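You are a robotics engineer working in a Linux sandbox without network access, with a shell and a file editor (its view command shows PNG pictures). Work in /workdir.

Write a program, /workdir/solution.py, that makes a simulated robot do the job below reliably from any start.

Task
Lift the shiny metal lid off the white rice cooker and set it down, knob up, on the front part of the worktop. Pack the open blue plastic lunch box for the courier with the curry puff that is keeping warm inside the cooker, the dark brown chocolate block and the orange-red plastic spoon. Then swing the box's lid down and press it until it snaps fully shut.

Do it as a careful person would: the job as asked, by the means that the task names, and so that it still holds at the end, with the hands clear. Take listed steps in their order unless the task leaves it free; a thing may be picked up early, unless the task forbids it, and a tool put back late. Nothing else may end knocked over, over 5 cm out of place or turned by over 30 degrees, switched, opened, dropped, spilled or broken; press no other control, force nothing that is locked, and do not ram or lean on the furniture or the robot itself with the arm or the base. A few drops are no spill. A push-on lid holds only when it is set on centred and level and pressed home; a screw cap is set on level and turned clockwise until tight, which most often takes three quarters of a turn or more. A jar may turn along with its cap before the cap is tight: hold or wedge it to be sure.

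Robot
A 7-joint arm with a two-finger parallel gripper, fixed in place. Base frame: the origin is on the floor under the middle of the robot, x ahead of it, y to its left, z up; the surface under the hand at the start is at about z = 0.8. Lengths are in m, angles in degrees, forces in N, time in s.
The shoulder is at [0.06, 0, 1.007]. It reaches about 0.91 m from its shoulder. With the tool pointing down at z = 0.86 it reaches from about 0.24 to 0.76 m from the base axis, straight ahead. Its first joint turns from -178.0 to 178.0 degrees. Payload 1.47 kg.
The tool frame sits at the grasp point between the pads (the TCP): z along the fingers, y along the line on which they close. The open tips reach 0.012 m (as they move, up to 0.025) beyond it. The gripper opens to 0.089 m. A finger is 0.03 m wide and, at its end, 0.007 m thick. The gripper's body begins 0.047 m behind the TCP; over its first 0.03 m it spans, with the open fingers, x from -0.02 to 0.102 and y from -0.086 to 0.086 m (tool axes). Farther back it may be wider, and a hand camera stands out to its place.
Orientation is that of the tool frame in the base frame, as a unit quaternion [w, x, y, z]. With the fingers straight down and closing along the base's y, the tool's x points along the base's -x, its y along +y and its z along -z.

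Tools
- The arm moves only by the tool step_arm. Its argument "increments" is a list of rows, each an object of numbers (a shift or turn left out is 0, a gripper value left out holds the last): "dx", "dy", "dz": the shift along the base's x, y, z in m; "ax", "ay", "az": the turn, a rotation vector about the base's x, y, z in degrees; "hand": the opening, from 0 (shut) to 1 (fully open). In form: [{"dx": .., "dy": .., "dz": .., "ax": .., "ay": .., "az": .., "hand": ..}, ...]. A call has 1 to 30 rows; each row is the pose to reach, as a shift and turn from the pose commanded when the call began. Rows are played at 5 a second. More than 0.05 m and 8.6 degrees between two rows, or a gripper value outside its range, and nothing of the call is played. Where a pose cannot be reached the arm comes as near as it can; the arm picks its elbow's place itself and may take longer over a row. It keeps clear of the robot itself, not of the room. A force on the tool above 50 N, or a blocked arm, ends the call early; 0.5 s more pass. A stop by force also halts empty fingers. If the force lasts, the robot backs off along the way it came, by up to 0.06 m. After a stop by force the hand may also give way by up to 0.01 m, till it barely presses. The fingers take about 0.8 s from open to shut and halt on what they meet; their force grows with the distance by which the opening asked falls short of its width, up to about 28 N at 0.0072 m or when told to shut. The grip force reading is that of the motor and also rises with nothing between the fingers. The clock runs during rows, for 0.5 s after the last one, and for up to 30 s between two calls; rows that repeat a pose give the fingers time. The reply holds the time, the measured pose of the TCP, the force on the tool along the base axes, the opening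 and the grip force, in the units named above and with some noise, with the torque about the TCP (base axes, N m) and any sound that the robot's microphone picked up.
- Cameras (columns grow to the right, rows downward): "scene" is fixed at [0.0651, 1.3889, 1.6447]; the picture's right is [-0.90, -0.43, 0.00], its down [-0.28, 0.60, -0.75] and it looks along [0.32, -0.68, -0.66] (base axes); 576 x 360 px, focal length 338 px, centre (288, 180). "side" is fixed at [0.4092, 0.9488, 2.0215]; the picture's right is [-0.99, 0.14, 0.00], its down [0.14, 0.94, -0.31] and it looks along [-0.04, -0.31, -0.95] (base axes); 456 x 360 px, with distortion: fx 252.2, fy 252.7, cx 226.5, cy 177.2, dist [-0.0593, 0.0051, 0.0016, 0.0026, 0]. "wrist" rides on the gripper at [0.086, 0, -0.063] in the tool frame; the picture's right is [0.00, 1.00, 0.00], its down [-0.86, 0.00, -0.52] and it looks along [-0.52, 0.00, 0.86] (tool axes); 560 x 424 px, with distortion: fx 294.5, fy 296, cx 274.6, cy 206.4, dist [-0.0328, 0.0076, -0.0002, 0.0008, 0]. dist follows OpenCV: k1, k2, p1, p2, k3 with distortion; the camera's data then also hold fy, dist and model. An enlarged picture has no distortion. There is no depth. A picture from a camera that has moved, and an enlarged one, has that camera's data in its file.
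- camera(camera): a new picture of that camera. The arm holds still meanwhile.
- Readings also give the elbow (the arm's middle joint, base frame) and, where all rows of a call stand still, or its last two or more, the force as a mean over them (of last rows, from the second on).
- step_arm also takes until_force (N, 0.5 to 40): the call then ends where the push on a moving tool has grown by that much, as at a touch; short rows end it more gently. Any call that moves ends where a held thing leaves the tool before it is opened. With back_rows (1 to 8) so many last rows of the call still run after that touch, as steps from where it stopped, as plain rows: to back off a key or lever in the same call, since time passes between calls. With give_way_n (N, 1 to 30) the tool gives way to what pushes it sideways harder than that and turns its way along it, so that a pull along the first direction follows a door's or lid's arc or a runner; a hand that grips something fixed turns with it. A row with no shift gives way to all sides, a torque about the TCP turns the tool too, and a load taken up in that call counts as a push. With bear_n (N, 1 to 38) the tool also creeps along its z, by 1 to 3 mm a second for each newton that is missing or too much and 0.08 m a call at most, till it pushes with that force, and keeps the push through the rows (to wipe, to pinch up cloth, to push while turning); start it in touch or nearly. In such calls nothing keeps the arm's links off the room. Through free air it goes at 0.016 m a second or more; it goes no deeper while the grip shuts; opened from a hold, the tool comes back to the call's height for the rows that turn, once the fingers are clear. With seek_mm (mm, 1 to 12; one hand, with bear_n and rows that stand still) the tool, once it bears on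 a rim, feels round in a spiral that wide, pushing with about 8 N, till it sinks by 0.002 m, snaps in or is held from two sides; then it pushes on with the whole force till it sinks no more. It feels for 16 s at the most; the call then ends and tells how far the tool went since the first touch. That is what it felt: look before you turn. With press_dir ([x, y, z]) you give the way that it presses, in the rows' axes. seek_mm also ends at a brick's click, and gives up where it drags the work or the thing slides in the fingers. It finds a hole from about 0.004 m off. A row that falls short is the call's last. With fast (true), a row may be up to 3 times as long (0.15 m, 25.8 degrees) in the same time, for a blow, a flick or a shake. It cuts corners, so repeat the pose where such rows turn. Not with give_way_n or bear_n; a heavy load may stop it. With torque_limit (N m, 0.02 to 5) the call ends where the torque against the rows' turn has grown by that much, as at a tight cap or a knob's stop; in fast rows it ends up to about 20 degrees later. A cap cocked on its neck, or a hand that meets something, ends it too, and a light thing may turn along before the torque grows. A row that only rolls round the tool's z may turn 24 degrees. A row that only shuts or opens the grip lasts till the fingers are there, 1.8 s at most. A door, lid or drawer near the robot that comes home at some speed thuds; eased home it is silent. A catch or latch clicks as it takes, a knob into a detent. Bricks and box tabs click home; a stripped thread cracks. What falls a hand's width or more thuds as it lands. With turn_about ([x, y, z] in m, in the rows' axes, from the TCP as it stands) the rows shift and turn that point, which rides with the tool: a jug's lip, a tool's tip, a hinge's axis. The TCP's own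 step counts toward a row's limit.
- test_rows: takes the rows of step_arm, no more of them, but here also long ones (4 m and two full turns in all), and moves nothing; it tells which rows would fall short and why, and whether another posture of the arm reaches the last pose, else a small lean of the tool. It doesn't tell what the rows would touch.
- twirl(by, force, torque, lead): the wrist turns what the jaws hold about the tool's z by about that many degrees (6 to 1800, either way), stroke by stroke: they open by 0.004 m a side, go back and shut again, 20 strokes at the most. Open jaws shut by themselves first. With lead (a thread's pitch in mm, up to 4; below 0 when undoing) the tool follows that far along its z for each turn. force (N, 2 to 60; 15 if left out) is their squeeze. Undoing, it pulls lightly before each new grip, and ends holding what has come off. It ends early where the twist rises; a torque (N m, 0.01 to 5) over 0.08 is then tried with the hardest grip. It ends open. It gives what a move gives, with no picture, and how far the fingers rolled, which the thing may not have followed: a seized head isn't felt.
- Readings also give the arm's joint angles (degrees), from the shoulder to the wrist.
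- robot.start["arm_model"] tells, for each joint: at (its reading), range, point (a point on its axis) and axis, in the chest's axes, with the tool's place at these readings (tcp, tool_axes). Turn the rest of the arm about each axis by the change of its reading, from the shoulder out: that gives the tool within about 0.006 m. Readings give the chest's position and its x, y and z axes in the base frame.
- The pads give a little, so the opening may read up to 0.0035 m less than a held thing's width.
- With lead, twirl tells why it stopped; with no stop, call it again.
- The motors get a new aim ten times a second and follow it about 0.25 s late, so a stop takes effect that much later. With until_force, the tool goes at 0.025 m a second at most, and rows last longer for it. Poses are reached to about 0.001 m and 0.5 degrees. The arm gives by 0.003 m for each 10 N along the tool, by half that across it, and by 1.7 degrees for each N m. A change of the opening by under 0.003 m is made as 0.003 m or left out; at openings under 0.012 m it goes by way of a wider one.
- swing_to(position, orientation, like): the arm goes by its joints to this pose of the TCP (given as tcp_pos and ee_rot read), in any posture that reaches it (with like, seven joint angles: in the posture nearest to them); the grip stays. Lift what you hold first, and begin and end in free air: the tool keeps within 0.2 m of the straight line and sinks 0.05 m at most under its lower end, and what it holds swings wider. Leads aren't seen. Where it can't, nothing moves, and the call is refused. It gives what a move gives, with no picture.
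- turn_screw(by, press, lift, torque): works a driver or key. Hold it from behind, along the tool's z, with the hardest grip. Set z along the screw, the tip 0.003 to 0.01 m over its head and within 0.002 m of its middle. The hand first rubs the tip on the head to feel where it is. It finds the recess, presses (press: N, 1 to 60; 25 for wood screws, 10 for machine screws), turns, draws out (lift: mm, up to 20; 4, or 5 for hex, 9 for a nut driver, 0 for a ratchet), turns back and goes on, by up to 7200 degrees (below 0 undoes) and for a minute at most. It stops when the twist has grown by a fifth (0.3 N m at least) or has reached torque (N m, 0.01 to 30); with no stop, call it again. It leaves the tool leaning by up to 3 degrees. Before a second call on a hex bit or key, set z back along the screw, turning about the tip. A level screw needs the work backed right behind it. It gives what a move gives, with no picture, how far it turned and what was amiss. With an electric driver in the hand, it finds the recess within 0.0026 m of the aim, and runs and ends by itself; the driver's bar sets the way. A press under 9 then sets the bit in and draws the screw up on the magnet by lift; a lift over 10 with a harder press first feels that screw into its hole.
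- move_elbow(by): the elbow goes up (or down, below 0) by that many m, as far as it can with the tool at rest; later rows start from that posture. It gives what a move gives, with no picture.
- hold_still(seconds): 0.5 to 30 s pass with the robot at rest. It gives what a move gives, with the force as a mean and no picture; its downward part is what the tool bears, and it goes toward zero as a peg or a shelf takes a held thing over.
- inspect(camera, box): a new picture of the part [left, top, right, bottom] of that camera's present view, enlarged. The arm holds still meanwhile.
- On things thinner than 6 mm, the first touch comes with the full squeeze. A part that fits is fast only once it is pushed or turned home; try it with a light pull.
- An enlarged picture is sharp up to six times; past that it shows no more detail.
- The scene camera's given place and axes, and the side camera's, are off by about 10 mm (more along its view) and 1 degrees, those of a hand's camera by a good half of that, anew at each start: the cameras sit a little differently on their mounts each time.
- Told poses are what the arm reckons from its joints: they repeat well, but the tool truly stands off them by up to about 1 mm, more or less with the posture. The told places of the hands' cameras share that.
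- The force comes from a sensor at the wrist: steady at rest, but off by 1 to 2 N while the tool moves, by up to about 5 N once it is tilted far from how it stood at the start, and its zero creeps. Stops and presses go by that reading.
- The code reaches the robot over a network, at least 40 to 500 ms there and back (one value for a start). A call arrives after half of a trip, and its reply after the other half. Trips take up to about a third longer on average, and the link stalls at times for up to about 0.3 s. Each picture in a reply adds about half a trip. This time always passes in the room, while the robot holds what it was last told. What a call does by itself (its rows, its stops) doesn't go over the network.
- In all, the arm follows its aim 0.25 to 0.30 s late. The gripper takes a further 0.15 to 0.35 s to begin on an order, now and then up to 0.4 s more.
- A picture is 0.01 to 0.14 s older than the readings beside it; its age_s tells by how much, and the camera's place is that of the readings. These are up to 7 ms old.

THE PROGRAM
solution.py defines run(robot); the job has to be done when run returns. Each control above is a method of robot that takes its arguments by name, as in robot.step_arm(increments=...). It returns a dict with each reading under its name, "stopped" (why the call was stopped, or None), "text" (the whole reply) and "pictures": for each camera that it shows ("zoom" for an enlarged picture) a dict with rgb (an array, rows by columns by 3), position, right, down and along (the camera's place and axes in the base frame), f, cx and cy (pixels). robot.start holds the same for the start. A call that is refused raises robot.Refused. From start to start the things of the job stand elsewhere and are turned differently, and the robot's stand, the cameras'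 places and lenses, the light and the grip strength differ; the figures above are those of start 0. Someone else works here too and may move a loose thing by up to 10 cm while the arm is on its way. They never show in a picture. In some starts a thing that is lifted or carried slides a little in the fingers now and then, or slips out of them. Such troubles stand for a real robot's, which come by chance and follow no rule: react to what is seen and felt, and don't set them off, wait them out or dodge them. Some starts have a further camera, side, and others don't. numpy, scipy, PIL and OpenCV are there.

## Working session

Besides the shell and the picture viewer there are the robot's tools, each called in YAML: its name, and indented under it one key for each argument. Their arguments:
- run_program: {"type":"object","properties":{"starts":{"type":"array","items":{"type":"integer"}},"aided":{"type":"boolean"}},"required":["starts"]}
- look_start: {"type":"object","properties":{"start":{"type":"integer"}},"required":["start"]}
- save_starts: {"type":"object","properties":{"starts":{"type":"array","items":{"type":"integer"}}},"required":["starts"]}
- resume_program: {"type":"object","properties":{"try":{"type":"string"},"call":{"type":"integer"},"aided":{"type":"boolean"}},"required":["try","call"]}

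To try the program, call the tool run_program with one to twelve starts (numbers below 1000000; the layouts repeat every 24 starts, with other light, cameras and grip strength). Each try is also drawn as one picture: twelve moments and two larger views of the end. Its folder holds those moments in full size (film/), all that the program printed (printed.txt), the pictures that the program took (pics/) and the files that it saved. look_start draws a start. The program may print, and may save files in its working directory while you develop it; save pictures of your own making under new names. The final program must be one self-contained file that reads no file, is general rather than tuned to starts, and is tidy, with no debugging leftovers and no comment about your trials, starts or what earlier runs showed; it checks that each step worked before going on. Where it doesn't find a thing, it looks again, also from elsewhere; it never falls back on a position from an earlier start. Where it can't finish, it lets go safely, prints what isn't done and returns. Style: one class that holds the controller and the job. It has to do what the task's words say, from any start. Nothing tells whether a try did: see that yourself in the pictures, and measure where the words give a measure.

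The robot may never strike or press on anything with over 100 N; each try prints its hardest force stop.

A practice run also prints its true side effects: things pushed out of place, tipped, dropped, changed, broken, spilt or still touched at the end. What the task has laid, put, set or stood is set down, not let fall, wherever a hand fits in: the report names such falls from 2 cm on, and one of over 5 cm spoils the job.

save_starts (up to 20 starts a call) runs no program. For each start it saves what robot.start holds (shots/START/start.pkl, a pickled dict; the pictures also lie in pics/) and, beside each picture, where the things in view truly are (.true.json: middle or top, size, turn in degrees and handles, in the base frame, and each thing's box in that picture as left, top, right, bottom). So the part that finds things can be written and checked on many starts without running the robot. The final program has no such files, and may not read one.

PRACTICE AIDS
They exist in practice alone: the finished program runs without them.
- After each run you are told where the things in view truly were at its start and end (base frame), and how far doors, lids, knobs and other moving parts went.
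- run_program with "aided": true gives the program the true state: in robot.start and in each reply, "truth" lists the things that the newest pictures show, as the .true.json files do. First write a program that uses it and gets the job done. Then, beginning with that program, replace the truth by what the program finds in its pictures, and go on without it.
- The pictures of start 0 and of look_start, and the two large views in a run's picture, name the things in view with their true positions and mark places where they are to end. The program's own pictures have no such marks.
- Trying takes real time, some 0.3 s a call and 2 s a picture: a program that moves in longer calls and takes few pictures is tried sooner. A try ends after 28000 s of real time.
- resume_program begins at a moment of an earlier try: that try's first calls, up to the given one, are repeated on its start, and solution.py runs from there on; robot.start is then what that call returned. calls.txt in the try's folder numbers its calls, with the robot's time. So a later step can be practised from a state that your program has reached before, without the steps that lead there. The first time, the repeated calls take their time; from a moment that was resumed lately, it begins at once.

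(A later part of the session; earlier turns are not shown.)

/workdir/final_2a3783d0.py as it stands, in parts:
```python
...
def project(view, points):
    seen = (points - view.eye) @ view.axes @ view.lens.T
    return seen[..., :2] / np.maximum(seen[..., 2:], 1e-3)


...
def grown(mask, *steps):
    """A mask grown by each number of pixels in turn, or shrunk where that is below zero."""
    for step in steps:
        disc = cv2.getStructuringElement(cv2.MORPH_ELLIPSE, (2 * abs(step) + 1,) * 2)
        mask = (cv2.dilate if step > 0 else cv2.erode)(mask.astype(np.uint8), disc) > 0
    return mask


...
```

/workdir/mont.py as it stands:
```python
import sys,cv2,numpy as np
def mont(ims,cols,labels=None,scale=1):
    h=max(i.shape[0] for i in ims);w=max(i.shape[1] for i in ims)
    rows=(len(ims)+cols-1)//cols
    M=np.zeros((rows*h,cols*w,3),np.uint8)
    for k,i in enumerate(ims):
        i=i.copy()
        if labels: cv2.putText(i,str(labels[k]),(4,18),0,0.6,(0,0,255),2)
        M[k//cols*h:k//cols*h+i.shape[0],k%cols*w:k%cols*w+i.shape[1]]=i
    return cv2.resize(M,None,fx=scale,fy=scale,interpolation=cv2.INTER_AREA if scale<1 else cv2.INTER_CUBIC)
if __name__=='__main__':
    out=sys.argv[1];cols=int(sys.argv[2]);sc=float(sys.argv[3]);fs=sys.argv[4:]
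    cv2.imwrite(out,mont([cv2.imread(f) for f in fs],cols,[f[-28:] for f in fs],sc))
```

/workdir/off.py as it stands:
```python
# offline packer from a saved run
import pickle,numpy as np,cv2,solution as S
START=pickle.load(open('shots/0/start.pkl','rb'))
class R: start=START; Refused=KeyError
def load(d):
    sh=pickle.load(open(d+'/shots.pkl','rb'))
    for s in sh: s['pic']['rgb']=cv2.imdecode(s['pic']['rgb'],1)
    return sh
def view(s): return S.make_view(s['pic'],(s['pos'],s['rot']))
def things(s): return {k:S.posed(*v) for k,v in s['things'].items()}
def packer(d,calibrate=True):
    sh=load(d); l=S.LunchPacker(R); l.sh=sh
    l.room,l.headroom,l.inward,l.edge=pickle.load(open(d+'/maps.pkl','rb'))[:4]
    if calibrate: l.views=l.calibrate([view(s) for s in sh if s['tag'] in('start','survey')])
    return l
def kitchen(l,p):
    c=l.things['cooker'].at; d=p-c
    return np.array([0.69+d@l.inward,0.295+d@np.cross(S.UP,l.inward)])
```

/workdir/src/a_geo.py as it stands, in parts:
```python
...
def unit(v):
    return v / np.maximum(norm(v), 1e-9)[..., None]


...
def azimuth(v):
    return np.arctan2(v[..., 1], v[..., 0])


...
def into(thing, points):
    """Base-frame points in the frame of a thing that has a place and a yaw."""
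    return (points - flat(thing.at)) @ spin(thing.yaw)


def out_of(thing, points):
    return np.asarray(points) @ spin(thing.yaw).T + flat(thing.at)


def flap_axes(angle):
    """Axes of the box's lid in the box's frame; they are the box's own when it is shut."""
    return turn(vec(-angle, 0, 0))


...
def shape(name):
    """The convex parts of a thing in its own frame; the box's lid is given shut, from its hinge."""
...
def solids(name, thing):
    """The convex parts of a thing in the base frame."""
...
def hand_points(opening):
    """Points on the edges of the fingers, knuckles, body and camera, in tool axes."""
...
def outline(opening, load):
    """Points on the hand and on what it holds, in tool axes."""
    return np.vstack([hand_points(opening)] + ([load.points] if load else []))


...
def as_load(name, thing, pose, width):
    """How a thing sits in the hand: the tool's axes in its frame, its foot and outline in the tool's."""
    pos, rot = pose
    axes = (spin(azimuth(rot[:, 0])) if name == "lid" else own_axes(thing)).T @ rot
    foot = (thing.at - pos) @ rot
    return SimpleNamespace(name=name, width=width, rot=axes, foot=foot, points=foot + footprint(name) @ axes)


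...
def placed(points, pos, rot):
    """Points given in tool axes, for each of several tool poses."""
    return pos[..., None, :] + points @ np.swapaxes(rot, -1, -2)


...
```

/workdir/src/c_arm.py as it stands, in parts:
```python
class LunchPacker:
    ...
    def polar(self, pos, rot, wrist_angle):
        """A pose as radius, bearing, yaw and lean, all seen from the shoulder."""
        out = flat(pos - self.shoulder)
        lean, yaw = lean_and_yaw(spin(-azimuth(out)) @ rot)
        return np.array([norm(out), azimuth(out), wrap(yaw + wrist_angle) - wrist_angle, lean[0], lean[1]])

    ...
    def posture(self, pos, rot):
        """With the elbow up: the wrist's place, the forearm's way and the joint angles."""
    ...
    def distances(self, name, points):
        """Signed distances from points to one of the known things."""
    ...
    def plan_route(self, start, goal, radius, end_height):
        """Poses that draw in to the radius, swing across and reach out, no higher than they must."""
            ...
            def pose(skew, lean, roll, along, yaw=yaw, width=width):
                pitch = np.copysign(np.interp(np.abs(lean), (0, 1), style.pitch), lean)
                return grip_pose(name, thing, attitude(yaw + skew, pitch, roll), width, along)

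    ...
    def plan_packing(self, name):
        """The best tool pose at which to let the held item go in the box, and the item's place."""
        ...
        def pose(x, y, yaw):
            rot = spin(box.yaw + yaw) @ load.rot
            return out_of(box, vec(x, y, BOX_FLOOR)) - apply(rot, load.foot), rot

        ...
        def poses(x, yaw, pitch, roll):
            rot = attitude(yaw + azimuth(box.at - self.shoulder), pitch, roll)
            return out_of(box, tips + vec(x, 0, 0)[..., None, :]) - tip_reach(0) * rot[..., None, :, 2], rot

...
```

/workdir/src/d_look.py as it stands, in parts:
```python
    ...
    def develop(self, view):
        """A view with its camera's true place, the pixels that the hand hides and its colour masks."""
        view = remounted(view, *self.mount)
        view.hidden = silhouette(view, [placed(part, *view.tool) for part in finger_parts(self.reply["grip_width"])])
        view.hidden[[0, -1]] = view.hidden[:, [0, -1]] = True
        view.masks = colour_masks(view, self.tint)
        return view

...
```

run_program:
  starts: [175,168,171,178]

```text
start 175: the program ran to its end; ended at 446 s after 197 calls; force stops 0; side effects: none; picture: runs/045_start175/film.png
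truly, at the start (base frame, m): rice cooker lid middle [0.74, 0.245, 0.982], turned -135.0 degrees; worktop top [0.45, 0.58, 0.8], turned 180.0 degrees; lunch box top [0.388, 0.178, 0.804], turned -84.0 degrees; chocolate block middle [0.467, 0.386, 0.81], turned -13.0 degrees; soup spoon middle [0.369, 0.615, 0.803], turned -76.0 degrees; lunch box lid middle [0.499, 0.189, 0.91], turned to 105.0 degrees (shut 0.0, open 105.0); water temperature dial middle [0.405, -0.24, 1.165], turned to 0.0 degrees (shut 0.0, open 240.0); dispenser tap middle [0.452, -0.24, 1.231], turned to 0.0 degrees (shut 0.0, open 60.0); mixer whisk middle [0.597, 0.0, 1.078], turned to -0.0 degrees (shut 0.0, open 360.0); mixer head middle [0.779, 0.0, 1.142], turned to 52.0 degrees (shut 0.0, open 52.0)
truly, at the end (base frame, m): rice cooker lid middle [0.332, 0.44, 0.828], turned -140.0 degrees; worktop top [0.45, 0.58, 0.8], turned 180.0 degrees; lunch box top [0.391, 0.179, 0.804], turned -85.0 degrees; chocolate block middle [0.363, 0.226, 0.814], turned -56.0 degrees; soup spoon middle [0.417, 0.182, 0.807], turned -85.0 degrees; lunch box lid middle [0.388, 0.178, 0.867], turned to -0.0 degrees (shut 0.0, open 105.0); lunch box middle [0.391, 0.179, 0.821], turned -85.0 degrees; mixer whisk middle [0.597, 0.0, 1.078], turned to -0.0 degrees (shut 0.0, open 360.0); cook lever middle [0.648, 0.337, 0.871], turned to -0.0 degrees (shut 0.0, open 16.0); water temperature dial middle [0.405, -0.24, 1.165], turned to 0.0 degrees (shut 0.0, open 240.0); rice cooker pot middle [0.74, 0.245, 0.899], turned -135.0 degrees; rice cooker middle [0.737, 0.248, 0.875], turned -135.0 degrees
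truly, parts that move: lunch box lid turns from 0 (shut) to 105 (open) degrees: 105 at the start, -0 to 105 on the way, -0 at the end; water temperature dial turns from 0 (shut) to 240 (open) degrees: 0 at the start, 0 to 0 on the way, 0 at the end; dispenser tap turns from 0 (shut) to 60 (open) degrees: 0 at the start, 0 to 0 on the way, 0 at the end; mixer whisk turns from 0 (shut) to 360 (open) degrees: -0 at the start, -0 to -0 on the way, -0 at the end; mixer head turns from 0 (shut) to 52 (open) degrees: 52 at the start, 52 to 52 on the way, 52 at the end; cook lever turns from 0 (shut) to 16 (open) degrees: -0 at the start, -0 to -0 on the way, -0 at the end; pot cupboard right door turns from 0 (shut) to 92 (open) degrees: 0 at the start, 0 to 0 on the way, 0 at the end; pot cupboard left door turns from 0 (shut) to 92 (open) degrees: 0 at the start, 0 to 0 on the way, 0 at the end
move_lid: stopped in row 5: the held thing left the tool; the commanded pose is now the measured one
released curry puff on purpose at r 0.059
pack: released
released chocolate on purpose at r 0.056
pack: released
released spoon on purpose at r 0.070
pack: released
The lunch box is packed and shut.
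kn=55 kn=55 li=52 grcu=13 grcu=5 pacu=0 grch=0 grch=0 pach=0 grsp=0 grsp=6 pasp=0 sw=0 cpu 58 t 446

start 168: the program ran to its end; ended at 1732 s after 697 calls; force stops 0; side effects: curry puff was let fall 3 cm into its place; picture: runs/045_start168/film.png
truly, at the start (base frame, m): rice cooker lid middle [0.69, 0.295, 0.982], turned -135.0 degrees; worktop top [0.4, 0.63, 0.8], turned 180.0 degrees; lunch box top [0.315, 0.314, 0.804], turned -126.0 degrees; chocolate block middle [0.273, 0.489, 0.81], turned -83.0 degrees; soup spoon middle [0.311, 0.701, 0.803], turned -48.0 degrees; lunch box lid middle [0.405, 0.248, 0.91], turned to 105.0 degrees (shut 0.0, open 105.0); lunch box middle [0.315, 0.314, 0.821], turned -126.0 degrees
truly, at the end (base frame, m): rice cooker lid middle [0.461, 0.506, 0.828], turned -20.0 degrees; worktop top [0.4, 0.63, 0.8], turned 180.0 degrees; curry puff middle [0.537, 0.582, 0.821], turned -154.0 degrees; lunch box top [0.315, 0.314, 0.804], turned -126.0 degrees; chocolate block middle [0.273, 0.489, 0.81], turned -83.0 degrees; soup spoon middle [0.311, 0.701, 0.803], turned -48.0 degrees; lunch box lid middle [0.405, 0.248, 0.91], turned to 105.0 degrees (shut 0.0, open 105.0); mango middle [0.621, 0.676, 0.888], turned -160.0 degrees; lunch box middle [0.315, 0.314, 0.821], turned -126.0 degrees; cook lever middle [0.598, 0.387, 0.871], turned to -0.0 degrees (shut 0.0, open 16.0); canister lid middle [0.735, 0.49, 1.045], turned 180.0 degrees; mango middle [0.587, 0.729, 0.842], turned -92.0 degrees; mango middle [0.629, 0.634, 0.837], turned 165.0 degrees; blue basin middle [0.625, 0.705, 0.849], turned 180.0 degrees
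truly, parts that move: lunch box lid turns from 0 (shut) to 105 (open) degrees: 105 at the start, 105 to 105 on the way, 105 at the end; mixer whisk turns from 0 (shut) to 360 (open) degrees: -0 at the start, -0 to -0 on the way, -0 at the end; water temperature dial turns from 0 (shut) to 240 (open) degrees: 0 at the start, 0 to 0 on the way, 0 at the end; dispenser tap turns from 0 (shut) to 60 (open) degrees: 0 at the start, 0 to 0 on the way, 0 at the end; mixer head turns from 0 (shut) to 52 (open) degrees: 52 at the start, 52 to 52 on the way, 52 at the end; cook lever turns from 0 (shut) to 16 (open) degrees: -0 at the start, -0 to -0 on the way, -0 at the end
released curry puff on purpose at r 0.064
pack: released
pack: could not line up on the curry puff
pack: could not line up on the curry puff
pack: could not line up on the curry puff
pack: could not line up on the curry puff
pack: could not line up on the curry puff
pack: could not line up on the curry puff
pack: could not line up on the curry puff
Giving up: could not line up on the curry puff
Not done: pack the curry puff, pack the chocolate, pack the spoon, shut the box
kn=18 li=12 grcu=23 grcu=23 grcu=22 grcu=20 grcu=29 grcu=21 grcu=22 grcu=29 grcu=20 grcu=28 grcu=29 grcu=28 grcu=24 grcu=29 grcu=23 grcu=20 grcu=23 grcu=25 grcu=23 grcu=21 grcu=27 grcu=24 grcu=20 grcu=20 grcu=28 grcu=29 grcu=29 grcu=29 grcu=27 grcu=29 grcu=29 grcu=29 grcu=27 grcu=20 grcu=31 grcu=29 cpu 333 t 1732

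start 171: the program ran to its end; ended at 491 s after 224 calls; force stops 0; side effects: curry puff tipped; curry puff broken; curry puff was let fall 4 cm into its place; picture: runs/045_start171/film.png
truly, at the start (base frame, m): rice cooker lid middle [0.661, -0.315, 0.982], turned 180.0 degrees; worktop top [0.693, 0.127, 0.8], turned 135.0 degrees; lunch box top [0.305, -0.206, 0.804], turned -74.0 degrees; chocolate block middle [0.655, 0.228, 0.81], turned -141.0 degrees; soup spoon middle [0.453, -0.083, 0.803], turned 172.0 degrees; lunch box lid middle [0.412, -0.175, 0.91], turned to 105.0 degrees (shut 0.0, open 105.0); mixer whisk middle [0.387, -0.387, 1.078], turned to -0.0 degrees (shut 0.0, open 360.0); mixer head middle [0.516, -0.516, 1.142], turned to 52.0 degrees (shut 0.0, open 52.0); lunch box middle [0.305, -0.206, 0.821], turned -74.0 degrees; rice cooker pot middle [0.661, -0.315, 0.899], turned 180.0 degrees; stand mixer middle [0.46, -0.46, 0.924], turned -135.0 degrees; cook lever middle [0.661, -0.185, 0.871], turned to -0.0 degrees (shut 0.0, open 16.0); rice cooker middle [0.661, -0.31, 0.875], turned 180.0 degrees; baking soda jar middle [0.694, -0.486, 1.085], turned -170.0 degrees; rice cooker cord middle [0.576, -0.394, 0.812]; almond drop bottle middle [0.694, -0.486, 1.16], turned -170.0 degrees
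truly, at the end (base frame, m): rice cooker lid middle [0.61, 0.03, 0.828], turned -169.0 degrees; worktop top [0.693, 0.127, 0.8], turned 135.0 degrees; lunch box top [0.344, -0.185, 0.804], turned -67.0 degrees; chocolate block middle [0.655, 0.228, 0.81], turned -141.0 degrees; soup spoon middle [0.453, -0.083, 0.803], turned 172.0 degrees; lunch box lid middle [0.342, -0.186, 0.867], turned to -0.0 degrees (shut 0.0, open 105.0); mango middle [0.882, 0.004, 0.888], turned 155.0 degrees; cook lever middle [0.661, -0.185, 0.871], turned to -0.0 degrees (shut 0.0, open 16.0); canister lid middle [0.831, -0.209, 1.045], turned 135.0 degrees; mango middle [0.895, 0.065, 0.842], turned -137.0 degrees; mango middle [0.858, -0.032, 0.837], turned 120.0 degrees
truly, parts that move: lunch box lid turns from 0 (shut) to 105 (open) degrees: 105 at the start, -0 to 105 on the way, -0 at the end; mixer whisk turns from 0 (shut) to 360 (open) degrees: -0 at the start, -0 to -0 on the way, -0 at the end; mixer head turns from 0 (shut) to 52 (open) degrees: 52 at the start, 52 to 52 on the way, 52 at the end; cook lever turns from 0 (shut) to 16 (open) degrees: -0 at the start, -0 to -0 on the way, -0 at the end
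released curry puff on purpose at r 0.093
pack: released
pack: the arm fell short of its aim
pack: the arm fell short of its aim
pack: lost the curry puff
pack: cannot find the curry puff
pack: cannot find the curry puff
pack: cannot find the curry puff
pack: cannot find the curry puff
Giving up: cannot find the curry puff
Not done: pack the curry puff, pack the chocolate, pack the spoon, shut the box
kn=6 li=6 grcu=11 grcu=6 pacu=0 pacu=0 pacu=0 grcu=1 grcu=1 grcu=1 grcu=1 cpu 48 t 491

start 178: the program ran to its end; ended at 1255 s after 499 calls; force stops 0; side effects: curry puff was let fall 3 cm into its place; picture: runs/045_start178/film.png
truly, at the start (base frame, m): rice cooker lid middle [0.74, 0.245, 0.982], turned -135.0 degrees; worktop top [0.45, 0.58, 0.8], turned 180.0 degrees; lunch box top [0.402, 0.173, 0.804], turned -122.0 degrees; chocolate block middle [0.402, 0.392, 0.81], turned 76.0 degrees; soup spoon middle [0.351, 0.621, 0.803], turned 54.0 degrees; lunch box lid middle [0.497, 0.114, 0.91], turned to 105.0 degrees (shut 0.0, open 105.0); lunch box middle [0.402, 0.173, 0.821], turned -122.0 degrees; cook lever middle [0.648, 0.337, 0.871], turned to -0.0 degrees (shut 0.0, open 16.0); mixer whisk middle [0.597, 0.0, 1.078], turned to -0.0 degrees (shut 0.0, open 360.0); canister lid middle [0.785, 0.44, 1.045], turned 180.0 degrees; rice cooker pot middle [0.74, 0.245, 0.899], turned -135.0 degrees; rice cooker middle [0.737, 0.248, 0.875], turned -135.0 degrees
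truly, at the end (base frame, m): rice cooker lid middle [0.46, 0.525, 0.828], turned -127.0 degrees; worktop top [0.45, 0.58, 0.8], turned 180.0 degrees; curry puff middle [0.571, 0.574, 0.816], turned -91.0 degrees; lunch box top [0.402, 0.173, 0.804], turned -122.0 degrees; chocolate block middle [0.402, 0.392, 0.81], turned 76.0 degrees; soup spoon middle [0.351, 0.621, 0.803], turned 54.0 degrees; lunch box lid middle [0.497, 0.114, 0.91], turned to 105.0 degrees (shut 0.0, open 105.0); cook lever middle [0.648, 0.337, 0.871], turned to -0.0 degrees (shut 0.0, open 16.0); canister lid middle [0.785, 0.44, 1.045], turned 180.0 degrees; rice cooker pot middle [0.74, 0.245, 0.899], turned -135.0 degrees; mixer whisk middle [0.597, 0.0, 1.078], turned to -0.0 degrees (shut 0.0, open 360.0); green canister middle [0.785, 0.44, 0.92], turned 180.0 degrees; rice cooker middle [0.737, 0.248, 0.875], turned -135.0 degrees; oregano jar middle [0.88, 0.365, 1.105], turned -113.0 degrees; cumin jar middle [0.88, 0.31, 1.11], turned -118.0 degrees; cinnamon jar middle [0.88, 0.42, 1.115], turned -122.0 degrees
truly, parts that move: lunch box lid turns from 0 (shut) to 105 (open) degrees: 105 at the start, 105 to 105 on the way, 105 at the end; cook lever turns from 0 (shut) to 16 (open) degrees: -0 at the start, -0 to -0 on the way, -0 at the end; mixer whisk turns from 0 (shut) to 360 (open) degrees: -0 at the start, -0 to -0 on the way, -0 at the end; mixer head turns from 0 (shut) to 52 (open) degrees: 52 at the start, 52 to 52 on the way, 52 at the end; water temperature dial turns from 0 (shut) to 240 (open) degrees: 0 at the start, 0 to 0 on the way, 0 at the end
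released curry puff on purpose at r 0.073
pack: released
pack: stopped in row 3: the held thing left the tool; the commanded pose is now the measured one
pack: missed the curry puff
pack: missed the curry puff
pack: could not line up on the curry puff
pack: could not line up on the curry puff
pack: could not line up on the curry puff
pack: could not line up on the curry puff
Giving up: could not line up on the curry puff
Not done: pack the curry puff, pack the chocolate, pack the spoon, shut the box
kn=24 li=20 grcu=11 grcu=29 grcu=16 grcu=20 grcu=17 grcu=17 grcu=60 grcu=59 grcu=59 grcu=71 grcu=60 grcu=54 grcu=57 grcu=58 grcu=60 grcu=57 grcu=65 grcu=58 grcu=60 grcu=59 grcu=70 grcu=60 grcu=60 grcu=53 grcu=52 grcu=56 cpu 237 t 1255
```

```bash
cd /workdir; awk '/RuntimeError: released/{f=1} f' runs/045_start171/log.txt | grep -v -E "^PIC|plan_view" | sed -n '7,42p' | cut -c1-150; echo; for d in 168 178; do echo == $d; awk '/RuntimeError: released/{f=1} f' runs/045_start$d/log.txt | grep -E "SEEN|RECOVER|PIC" | paste - - | head -11 | cut -c1-140; done
```

```text
UNSEEN curry puff
  t144 [0.6122, -0.0356, 1.1321] F [-0.1, -0.2, 0.3] w 0.0885 0.2 [-10, 0, 6, 97, 0, 63, -1] 
TRAVEL 0.3s None
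SEEN curry puff [ 0.674  -0.0606  0.8113] 178 6 score 0.71 shown 1.00 None 0.1s
PLAN plan_grasp curry puff cost 6.2 [ 0.675 -0.065  0.843] r 0.62 yaw,lean [ 3. 10. -1.] 3.3s
  t152 [0.6719, -0.0831, 0.9514] F [0.1, -0.4, -0.3] w 0.0885 0.1 [-17, 29, 9, 80, 5, 69, -8] 
TRAVEL 0.5s None
  t154 [0.6718, -0.0831, 0.9515] F [0.1, -0.3, -0.1] w 0.0575 0.0 [-17, 29, 9, 80, 5, 69, -8] 
SEEN curry puff [ 0.6777 -0.0657  0.8115] 182 6 score 0.90 shown 1.00  d 6 0.1s
  t158 [0.6777, -0.0796, 0.8984] F [0.2, -0.2, 0.2] w 0.0575 0.0 [-18, 33, 9, 82, 5, 64, -13] 
SEEN curry puff [ 0.6783 -0.0658  0.8116] 183 6 score 0.89 shown 1.00  d 1 0.1s
  t162 [0.6797, -0.0695, 0.8435] F [0.0, -0.1, 0.0] w 0.0575 0.0 [-16, 37, 9, 85, 4, 57, -13] 
  t164 [0.6797, -0.0695, 0.8438] F [0.2, 0.0, 0.3] w 0.042 0.9 [-16, 37, 9, 85, 4, 57, -13] 
  t166 [0.6797, -0.0695, 0.8437] F [0.1, -0.3, 0.3] w 0.042 0.8 [-16, 37, 9, 85, 4, 57, -13] 
  t168 [0.6797, -0.0696, 0.8439] F [0.0, -0.3, 0.4] w 0.0408 4.1 [-16, 37, 9, 85, 4, 57, -13] 
  t169 [0.6797, -0.0696, 0.8439] F [0.1, -0.3, 0.5] w 0.0408 4.2 [-16, 37, 9, 85, 4, 57, -13] 
  t171 [0.6797, -0.0696, 0.8439] F [0.2, -0.1, -0.2] w 0.0432 0.1 [-16, 37, 9, 85, 4, 57, -13] 
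  t173 [0.6798, -0.0695, 0.8443] F [0.3, -0.2, 0.5] w 0.0405 6.6 [-16, 37, 9, 85, 4, 57, -13] 
  t174 [0.6797, -0.0695, 0.8443] F [0.2, -0.3, 0.6] w 0.0405 6.7 [-16, 37, 9, 85, 4, 57, -13] 
  t176 [0.6803, -0.0718, 0.8561] F [0.2, -0.1, -0.5] w 0.0405 6.3 [-16, 36, 9, 84, 4, 59, -13] 
PLAN plan_packing curry puff cost 0.0 [ 0.3   -0.25   0.837] r 0.35 yaw,lean [156.  -6.  11.] 1.7s
  t179 [0.6791, -0.0767, 0.8848] F [0.0, -0.1, -0.4] w 0.0405 6.4 [-17, 35, 9, 82, 5, 63, -13] 
  t183 [0.5058, -0.129, 0.9149] F [0.3, -0.1, -0.2] w 0.04 6.2 [-26, 4, 7, 120, 6, 58, -49] 
  t188 [0.3936, -0.2173, 1.0335] F [0.8, 0.9, 7.3] w 0.04 6.7 [-30, -9, -1, 115, -1, 81, -106] 
  t191 [0.3024, -0.2523, 0.902] F [-2.9, 5.0, 28.8] w 0.0428 13.0 [-31, -10, -11, 138, -7, 62, -148]  heard: click
RECOVER RuntimeError: the arm fell short of its aim
  t193 [0.3031, -0.2523, 0.9019] F [-3.1, 3.4, 28.1] w 0.0432 12.8 [-31, -10, -11, 137, -7, 62, -148] 
PLAN plan_packing curry puff cost 0.0 [ 0.3   -0.25   0.837] r 0.35 yaw,lean [156.  -6.  11.] 1.7s
  t197 [0.3048, -0.2523, 0.9002] F [1.9, 5.0, 37.7] w 0.0455 19.9 [-31, -10, -11, 137, -8, 62, -148] 
RECOVER RuntimeError: the arm fell short of its aim
  t199 [0.305, -0.2523, 0.9001] F [3.1, 2.8, 35.6] w 0.0455 19.8 [-30, -10, -11, 138, -8, 62, -148] 
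PLAN plan_packing curry puff cost 0.0 [ 0.3   -0.25   0.837] r 0.35 yaw,lean [156.  -6.  11.] 1.7s
  t203 [0.2993, -0.2515, 0.8874] F [7.0, -3.3, 21.4] w 0.0615 23.6 [-31, -8, -11, 138, -7, 61, -147] 
RECOVER RuntimeError: lost the curry puff
  t204 [0.2923, -0.247, 0.8755] F [0.2, -0.8, 5.1] w 0.054 18.7 [-31, -7, -11, 139, -8, 61, -147] 
  t207 [0.2916, -0.2475, 0.877] F [-1.9, -0.2, 3.8] w 0.0668 0.0 [-31, -7, -12, 139, -8, 61, -148] 

== 168
RECOVER RuntimeError: released	PIC 14 spot curry puff
SEEN curry puff [0.5337 0.5805 0.8104] 206 13 score 0.85 shown 1.00 None 0.1s	PIC 15 spot curry puff
SEEN curry puff [0.5341 0.5786 0.8092] 210 14 score 0.76 shown 1.00  d 2 0.1s	PIC 16 spot curry puff
UNSEEN curry puff	PIC 17 spot curry puff
UNSEEN curry puff	PIC 18 spot curry puff
UNSEEN curry puff	PIC 19 spot curry puff
UNSEEN curry puff	PIC 20 spot curry puff
UNSEEN curry puff	PIC 21 spot curry puff
SEEN curry puff [0.5287 0.5715 0.8123] 201 14 score 0.90 shown 0.57  d 9 0.1s	PIC 22 spot curry puff
SEEN curry puff [0.5276 0.5755 0.8094] 211 14 score 0.84 shown 1.00  d 5 0.1s	PIC 23 spot curry puff
UNSEEN curry puff	PIC 24 spot curry puff
== 178
RECOVER RuntimeError: released	PIC 14 spot curry puff
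UNSEEN curry puff	PIC 15 spot curry puff
SEEN curry puff [0.5596 0.5676 0.8113] 240 11 score 0.70 shown 1.00 None 0.1s	PIC 16 spot curry puff
SEEN curry puff [0.5578 0.5567 0.811 ] 241 11 score 0.89 shown 1.00  d 11 0.2s	PIC 17 spot curry puff
SEEN curry puff [0.5562 0.5535 0.811 ] 244 11 score 0.88 shown 1.00  d 4 0.2s	PIC 18 spot curry puff
SEEN curry puff [0.5578 0.5557 0.8109] 241 11 score 0.90 shown 1.00  d 3 0.2s	PIC 19 spot curry puff
SEEN curry puff [0.556  0.5542 0.811 ] 243 11 score 0.87 shown 1.00  d 2 0.2s	RECOVER RuntimeError: stopped in row 3: the held thing left th
PIC 20 spot curry puff	UNSEEN curry puff
PIC 21 spot curry puff	UNSEEN curry puff
PIC 22 spot curry puff	UNSEEN curry puff
PIC 23 spot curry puff	UNSEEN curry puff
```

```bash
cd /workdir && ls runs/045_start171/film | tr '\n' ' '; python3 - <<'EOF'
import off,solution as S,numpy as np,cv2,glob
from mont import mont
ims=[];labs=[]
for d,idx in(('168',[15,16,17]),('178',[14,20,21])):
    l=off.packer('runs/045_start'+d)
    for i in idx:
        s=l.sh[i]; l.things=off.things(s); l.reply={'grip_width':s['width']}; v=l.develop(off.view(s))
        im=v.rgb.clip(0,255).astype(np.uint8)[...,::-1].copy(); m=v.masks['curry puff']; im[m&~S.grown(m,-1)]=(0,0,255)
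        ims.append(im[30:330,100:460]); labs.append(f'{d}:{i}')
F=sorted(glob.glob('runs/045_start171/film/*'))
for f in F[3:6]:
    im=cv2.imread(f); ims.append(cv2.resize(im[:, max(0,(im.shape[1]-im.shape[0]*6//5)//2):][:, :im.shape[0]*6//5],(360,300))); labs.append(f.split('/')[-1][:12])
cv2.imwrite('v/a.png',mont(ims,3,labs,0.9))
EOF
grep -E "SURVEY" runs/045_start171/log.txt | cut -c1-330
```

```text
00_0s.png 01_28s.png 02_57s.png 03_77s.png 04_106s.png 05_132s.png 06_173s.png 07_220s.png 08_274s.png 09_326s.png 10_406s.png 11_491s.png SURVEY [-5.7 -1.8 17.1] [-0.21  0.5  -1.08] [ 0.07211185 -0.4220438 ] -45 0.22999999999999998 {'box': ([0.303, -0.208, 0.8], 286), 'cooker': ([0.66, -0.314, 0.954], 0), 'lid': ([0.66, -0.314, 0.954], 0), 'chocolate': ([0.649, 0.223, 0.8], 41), 'spoon': ([0.452, -0.085, 0.8], 173)}
```

View /workdir/v/a.png

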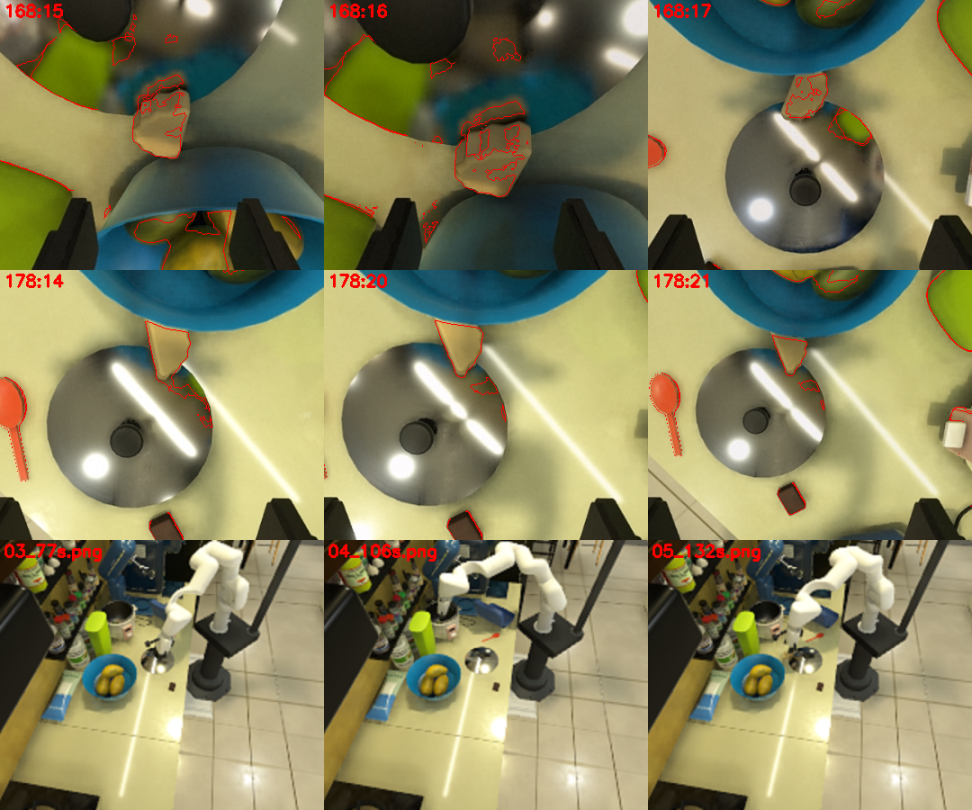

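```bash
cd /workdir && python3 - <<'EOF'
import off,solution as S,numpy as np,cv2,glob
from mont import mont
ims=[];labs=[]
F=sorted(glob.glob('runs/045_start171/film/*'))
for f in (F[4],F[5],F[6],F[7]):
    im=cv2.imread(f); h,w=im.shape[:2]
    ims.append(cv2.resize(im[int(h*.05):int(h*.5),int(w*.33):int(w*.67)],(400,330),interpolation=cv2.INTER_CUBIC)); labs.append(f.split('/')[-1][:12])
cv2.imwrite('v/a.png',mont(ims,4,labs,0.9))
l=off.packer('runs/045_start171',False)
i=max(k for k,s in enumerate(l.sh) if s['clock']<162); l.things=off.things(l.sh[i]); puff=l.things.pop('curry puff')
print({k:(t.at.round(3),round(t.yaw/S.DEG),round(t.tilt/S.DEG)) for k,t in l.things.items()})
# replay the route
s=l.sh[i]; rot=s['rot']; pos=np.array([0.6797,-0.0695,0.8443]); l.load=S.as_load('curry puff',puff,(pos,rot),0.042)
l.pos,l.rot=np.array([0.6791,-0.0767,0.8848]),rot; l.reply={'grip_width':0.0405,'joint angles':[-17,35,9,82,5,63,-13]}
p=l.plan_packing('curry puff'); goalpos=p.pose[0]+S.UP*S.CARRY_HEIGHT
st=l.polar(l.pos,l.rot,-13*S.DEG); g=l.polar(goalpos,p.pose[1],l.posture(goalpos,p.pose[1]).joints[6])
r=min((l.plan_route(st,g,R,goalpos[2]) for R in (np.inf,.5,.42,.34,.28)),key=lambda r:r.cost); print(r.cost,len(r.poses))
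pts=S.outline(0.0405,l.load)
for P,Rr in r.poses[8::2]: print(P.round(3),round(S.azimuth(Rr[:,0])/S.DEG),'box dist %.3f'%l.distances('box',S.placed(pts,P,Rr)).min(),end=' | ')
EOF
```

```text
{'box': (array([ 0.303, -0.208,  0.8  ]), 286, 105), 'cooker': (array([ 0.66 , -0.314,  0.96 ]), 0, 0), 'chocolate': (array([0.649, 0.223, 0.8  ]), 41, 0), 'spoon': (array([ 0.452, -0.085,  0.8  ]), 173, 0), 'lid': (array([0.61 , 0.031, 0.8  ]), 0, 0)}
258.82478749532135 38
[ 0.536 -0.092  0.892] 12 box dist 0.058 | [ 0.521 -0.111  0.892] 19 box dist 0.039 | [ 0.506 -0.129  0.915] 27 box dist 0.032 | [ 0.49  -0.146  1.012] 34 box dist 0.022 | [ 0.473 -0.162  1.029] 41 box dist 0.025 | [ 0.456 -0.176  1.029] 49 box dist 0.020 | [ 0.438 -0.189  1.029] 56 box dist 0.017 | [ 0.42  -0.201  1.029] 63 box dist 0.014 | [ 0.402 -0.212  1.029] 71 box dist 0.012 | [ 0.384 -0.222  1.029] 78 box dist 0.015 | [ 0.365 -0.23   1.012] 85 box dist 0.025 | [ 0.346 -0.237  0.982] 93 box dist 0.031 | [ 0.328 -0.243  0.982] 100 box dist 0.041 | [ 0.309 -0.247  0.956] 107 box dist 0.036 | [ 0.3   -0.249  0.894] 110 box dist 0.025 | 
```

View /workdir/v/a.png

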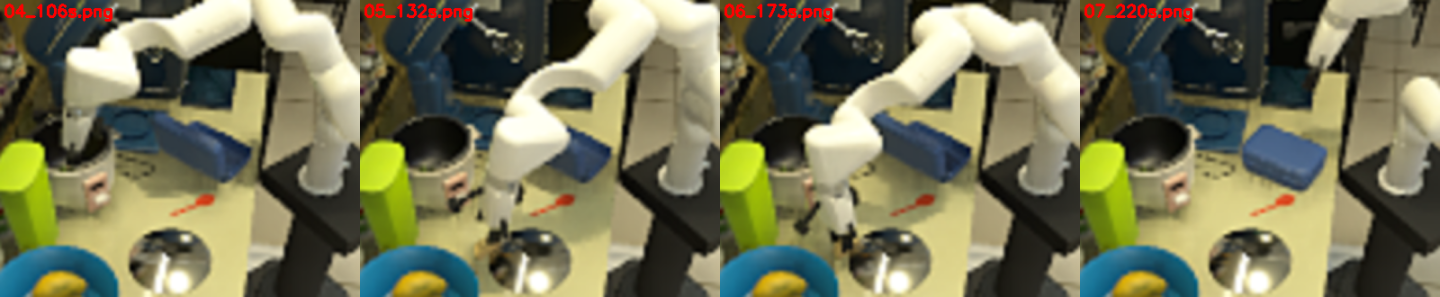

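```bash
cd /workdir && cat > t_171.py <<'EOF'
import off,solution as S,numpy as np,cv2,glob
l=off.packer('runs/045_start171',False)
i=max(k for k,s in enumerate(l.sh) if s['clock']<162); l.things=off.things(l.sh[i]); puff=l.things.pop('curry puff')
s=l.sh[i]; rot=s['rot']; pos=np.array([0.6797,-0.0695,0.8443]); l.load=S.as_load('curry puff',puff,(pos,rot),0.042)
l.pos,l.rot=np.array([0.6791,-0.0767,0.8848]),rot; l.reply={'grip_width':0.0405,'joint angles':[-17,35,9,82,5,63,-13]}
p=l.plan_packing('curry puff'); goalpos=p.pose[0]+S.UP*S.CARRY_HEIGHT
st=l.polar(l.pos,l.rot,-13*S.DEG); g=l.polar(goalpos,p.pose[1],l.posture(goalpos,p.pose[1]).joints[6])
rs=[l.plan_route(st,g,R,goalpos[2]) for R in (np.inf,.5,.42,.34,.28)]; print([round(r.cost) for r in rs]); r=min(rs,key=lambda r:r.cost)
pts=S.outline(0.0405,l.load); n=len(S.hand_points(0.0405))
for k in range(9,28):
    (a,Ra),(b,Rb)=r.poses[k],r.poses[k+1]; best=(9,)
    for t in np.linspace(0,1,12):
        W=S.placed(pts,a+(b-a)*t,Ra if t<.5 else Rb); d=l.distances('box',W); j=d.argmin()
        if d[j]<best[0]: best=(d[j].round(3),pts[j].round(3),'load' if j>=n else 'hand',S.into(l.things['box'],W[j]).round(3))
    print(k,a.round(3),*best)
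EOF
python3 t_171.py; grep -A3 -E "^  t(179|183) " runs/045_start171/log.txt | cut -c1-100 | head -3; sed -n '/17[0-9]\.. s/,/19[0-9]\.. s/p' runs/045_start171/calls.txt | tr '\n' ';'
```

```text
[333, 259, 302, 328, 276]
9 [ 0.529 -0.102  0.892] 0.039 [-0.056 -0.018 -0.083] hand [-0.037  0.177  0.974]
10 [ 0.521 -0.111  0.892] 0.034 [-0.056 -0.018 -0.083] hand [-0.028  0.168  0.986]
11 [ 0.513 -0.12   0.907] 0.032 [-0.056 -0.018 -0.083] hand [-0.019  0.16   0.994]
12 [ 0.506 -0.129  0.915] 0.032 [-0.056 -0.018 -0.083] hand [-0.017  0.157  0.997]
13 [ 0.498 -0.138  0.934] 0.02 [-0.04  -0.008  0.03 ] load [-0.007  0.157  0.974]
14 [ 0.49  -0.146  1.012] 0.022 [-0.04  -0.008  0.03 ] load [-0.005  0.155  0.984]
15 [ 0.481 -0.154  1.029] 0.025 [-0.035 -0.016  0.032] load [-0.     0.139  0.997]
16 [ 0.473 -0.162  1.029] 0.023 [-0.035 -0.016  0.032] load [0.008 0.128 0.997]
17 [ 0.465 -0.169  1.029] 0.02 [-0.035 -0.016  0.032] load [0.014 0.118 0.997]
18 [ 0.456 -0.176  1.029] 0.018 [-0.026 -0.019  0.034] load [0.014 0.113 0.996]
19 [ 0.447 -0.183  1.029] 0.017 [-0.026 -0.019  0.034] load [0.014 0.111 0.996]
20 [ 0.438 -0.189  1.029] 0.015 [-0.003 -0.019  0.037] load [0.009 0.108 0.994]
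21 [ 0.429 -0.195  1.029] 0.014 [ 0.024 -0.018  0.04 ] load [-0.007  0.116  0.991]
22 [ 0.42  -0.201  1.029] 0.012 [ 0.024 -0.018  0.04 ] load [-0.005  0.106  0.991]
23 [ 0.411 -0.207  1.029] 0.011 [ 0.032 -0.013  0.04 ] load [-0.006  0.108  0.991]
24 [ 0.402 -0.212  1.029] 0.012 [ 0.035 -0.004  0.039] load [-0.002  0.105  0.991]
25 [ 0.393 -0.217  1.029] 0.013 [0.034 0.012 0.036] load [0.009 0.106 0.992]
26 [ 0.384 -0.222  1.029] 0.015 [0.029 0.02  0.034] load [0.016 0.102 0.993]
27 [ 0.374 -0.226  1.029] 0.022 [0.029 0.02  0.034] load [0.016 0.087 0.989]
  t179 [0.6791, -0.0767, 0.8848] F [0.0, -0.1, -0.4] w 0.0405 6.4 [-17, 35, 9, 82, 5, 63, -13] 
  t183 [0.5058, -0.129, 0.9149] F [0.3, -0.1, -0.2] w 0.04 6.2 [-26, 4, 7, 120, 6, 58, -49] 
  t188 [0.3936, -0.2173, 1.0335] F [0.8, 0.9, 7.3] w 0.04 6.7 [-30, -9, -1, 115, -1, 81, -106] 
75 170.8 s step_arm;76 172.6 s step_arm;77 174.0 s hold_still;78 175.6 s step_arm;79 178.8 s step_arm;80 183.4 s step_arm;81 187.5 s step_arm;82 191.1 s step_arm;
```

```bash
cd /workdir && python3 - <<'EOF'
import json,glob,off,solution as S,numpy as np,cv2
from mont import mont
n=0
for f in sorted(glob.glob('shots/*/pics/*.true.json'))[:12]:
    T=json.load(open(f)); T=T if isinstance(T,list) else T.get('things',T)
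    for t in T:
        if t.get('name')=='lunch box lid' and n<1: print({k:v for k,v in t.items()}); n+=1
ims=[]
for d in ('045_start171','045_start175','041_start139','041_start144','041_start133','041_start102'):
    l=off.packer('runs/'+d); best=None
    box=l.things['box']
    for s in l.sh[:22]:
        l.reply={'grip_width':s['width']}; v=l.develop(off.view(s))
        tip=S.out_of(box,np.array([0,-0.14,0.01])@S.flap_axes(box.tilt).T+S.HINGE); px=S.project(v,tip); ray=S.unit(tip-v.eye)
        if 60<px[0]<500 and 50<px[1]<300 and (best is None or -ray[2]<best[0]): best=(-ray[2],v,px)
    if not best: continue
    _,v,px=best; z=3; x0,y0=int(px[0]-60),int(px[1]-50)
    im=cv2.resize(v.rgb.clip(0,255).astype(np.uint8)[y0:y0+100,x0:x0+120,::-1],None,fx=z,fy=z,interpolation=cv2.INTER_CUBIC)
    for p in S.project(v,S.solids('box',box)[1]): cv2.circle(im,(int((p[0]-x0+.5)*z),int((p[1]-y0+.5)*z)),1,(0,0,255),-1)
    ims.append(im)
cv2.imwrite('v/a.png',mont(ims,3,['']*len(ims),1))
EOF
```

```text
{'name': 'lunch box lid', 'centre': [0.405, 0.248, 0.91], 'handles': [[0.407, 0.247, 0.981]], 'moves': 'turns', 'axis': [0.59, 0.81, 0.0], 'pivot': [0.372, 0.272, 0.844], 'now': 105.0, 'shut_open': [0.0, 105.0], 'box': [304, 107, 351, 150]}
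```

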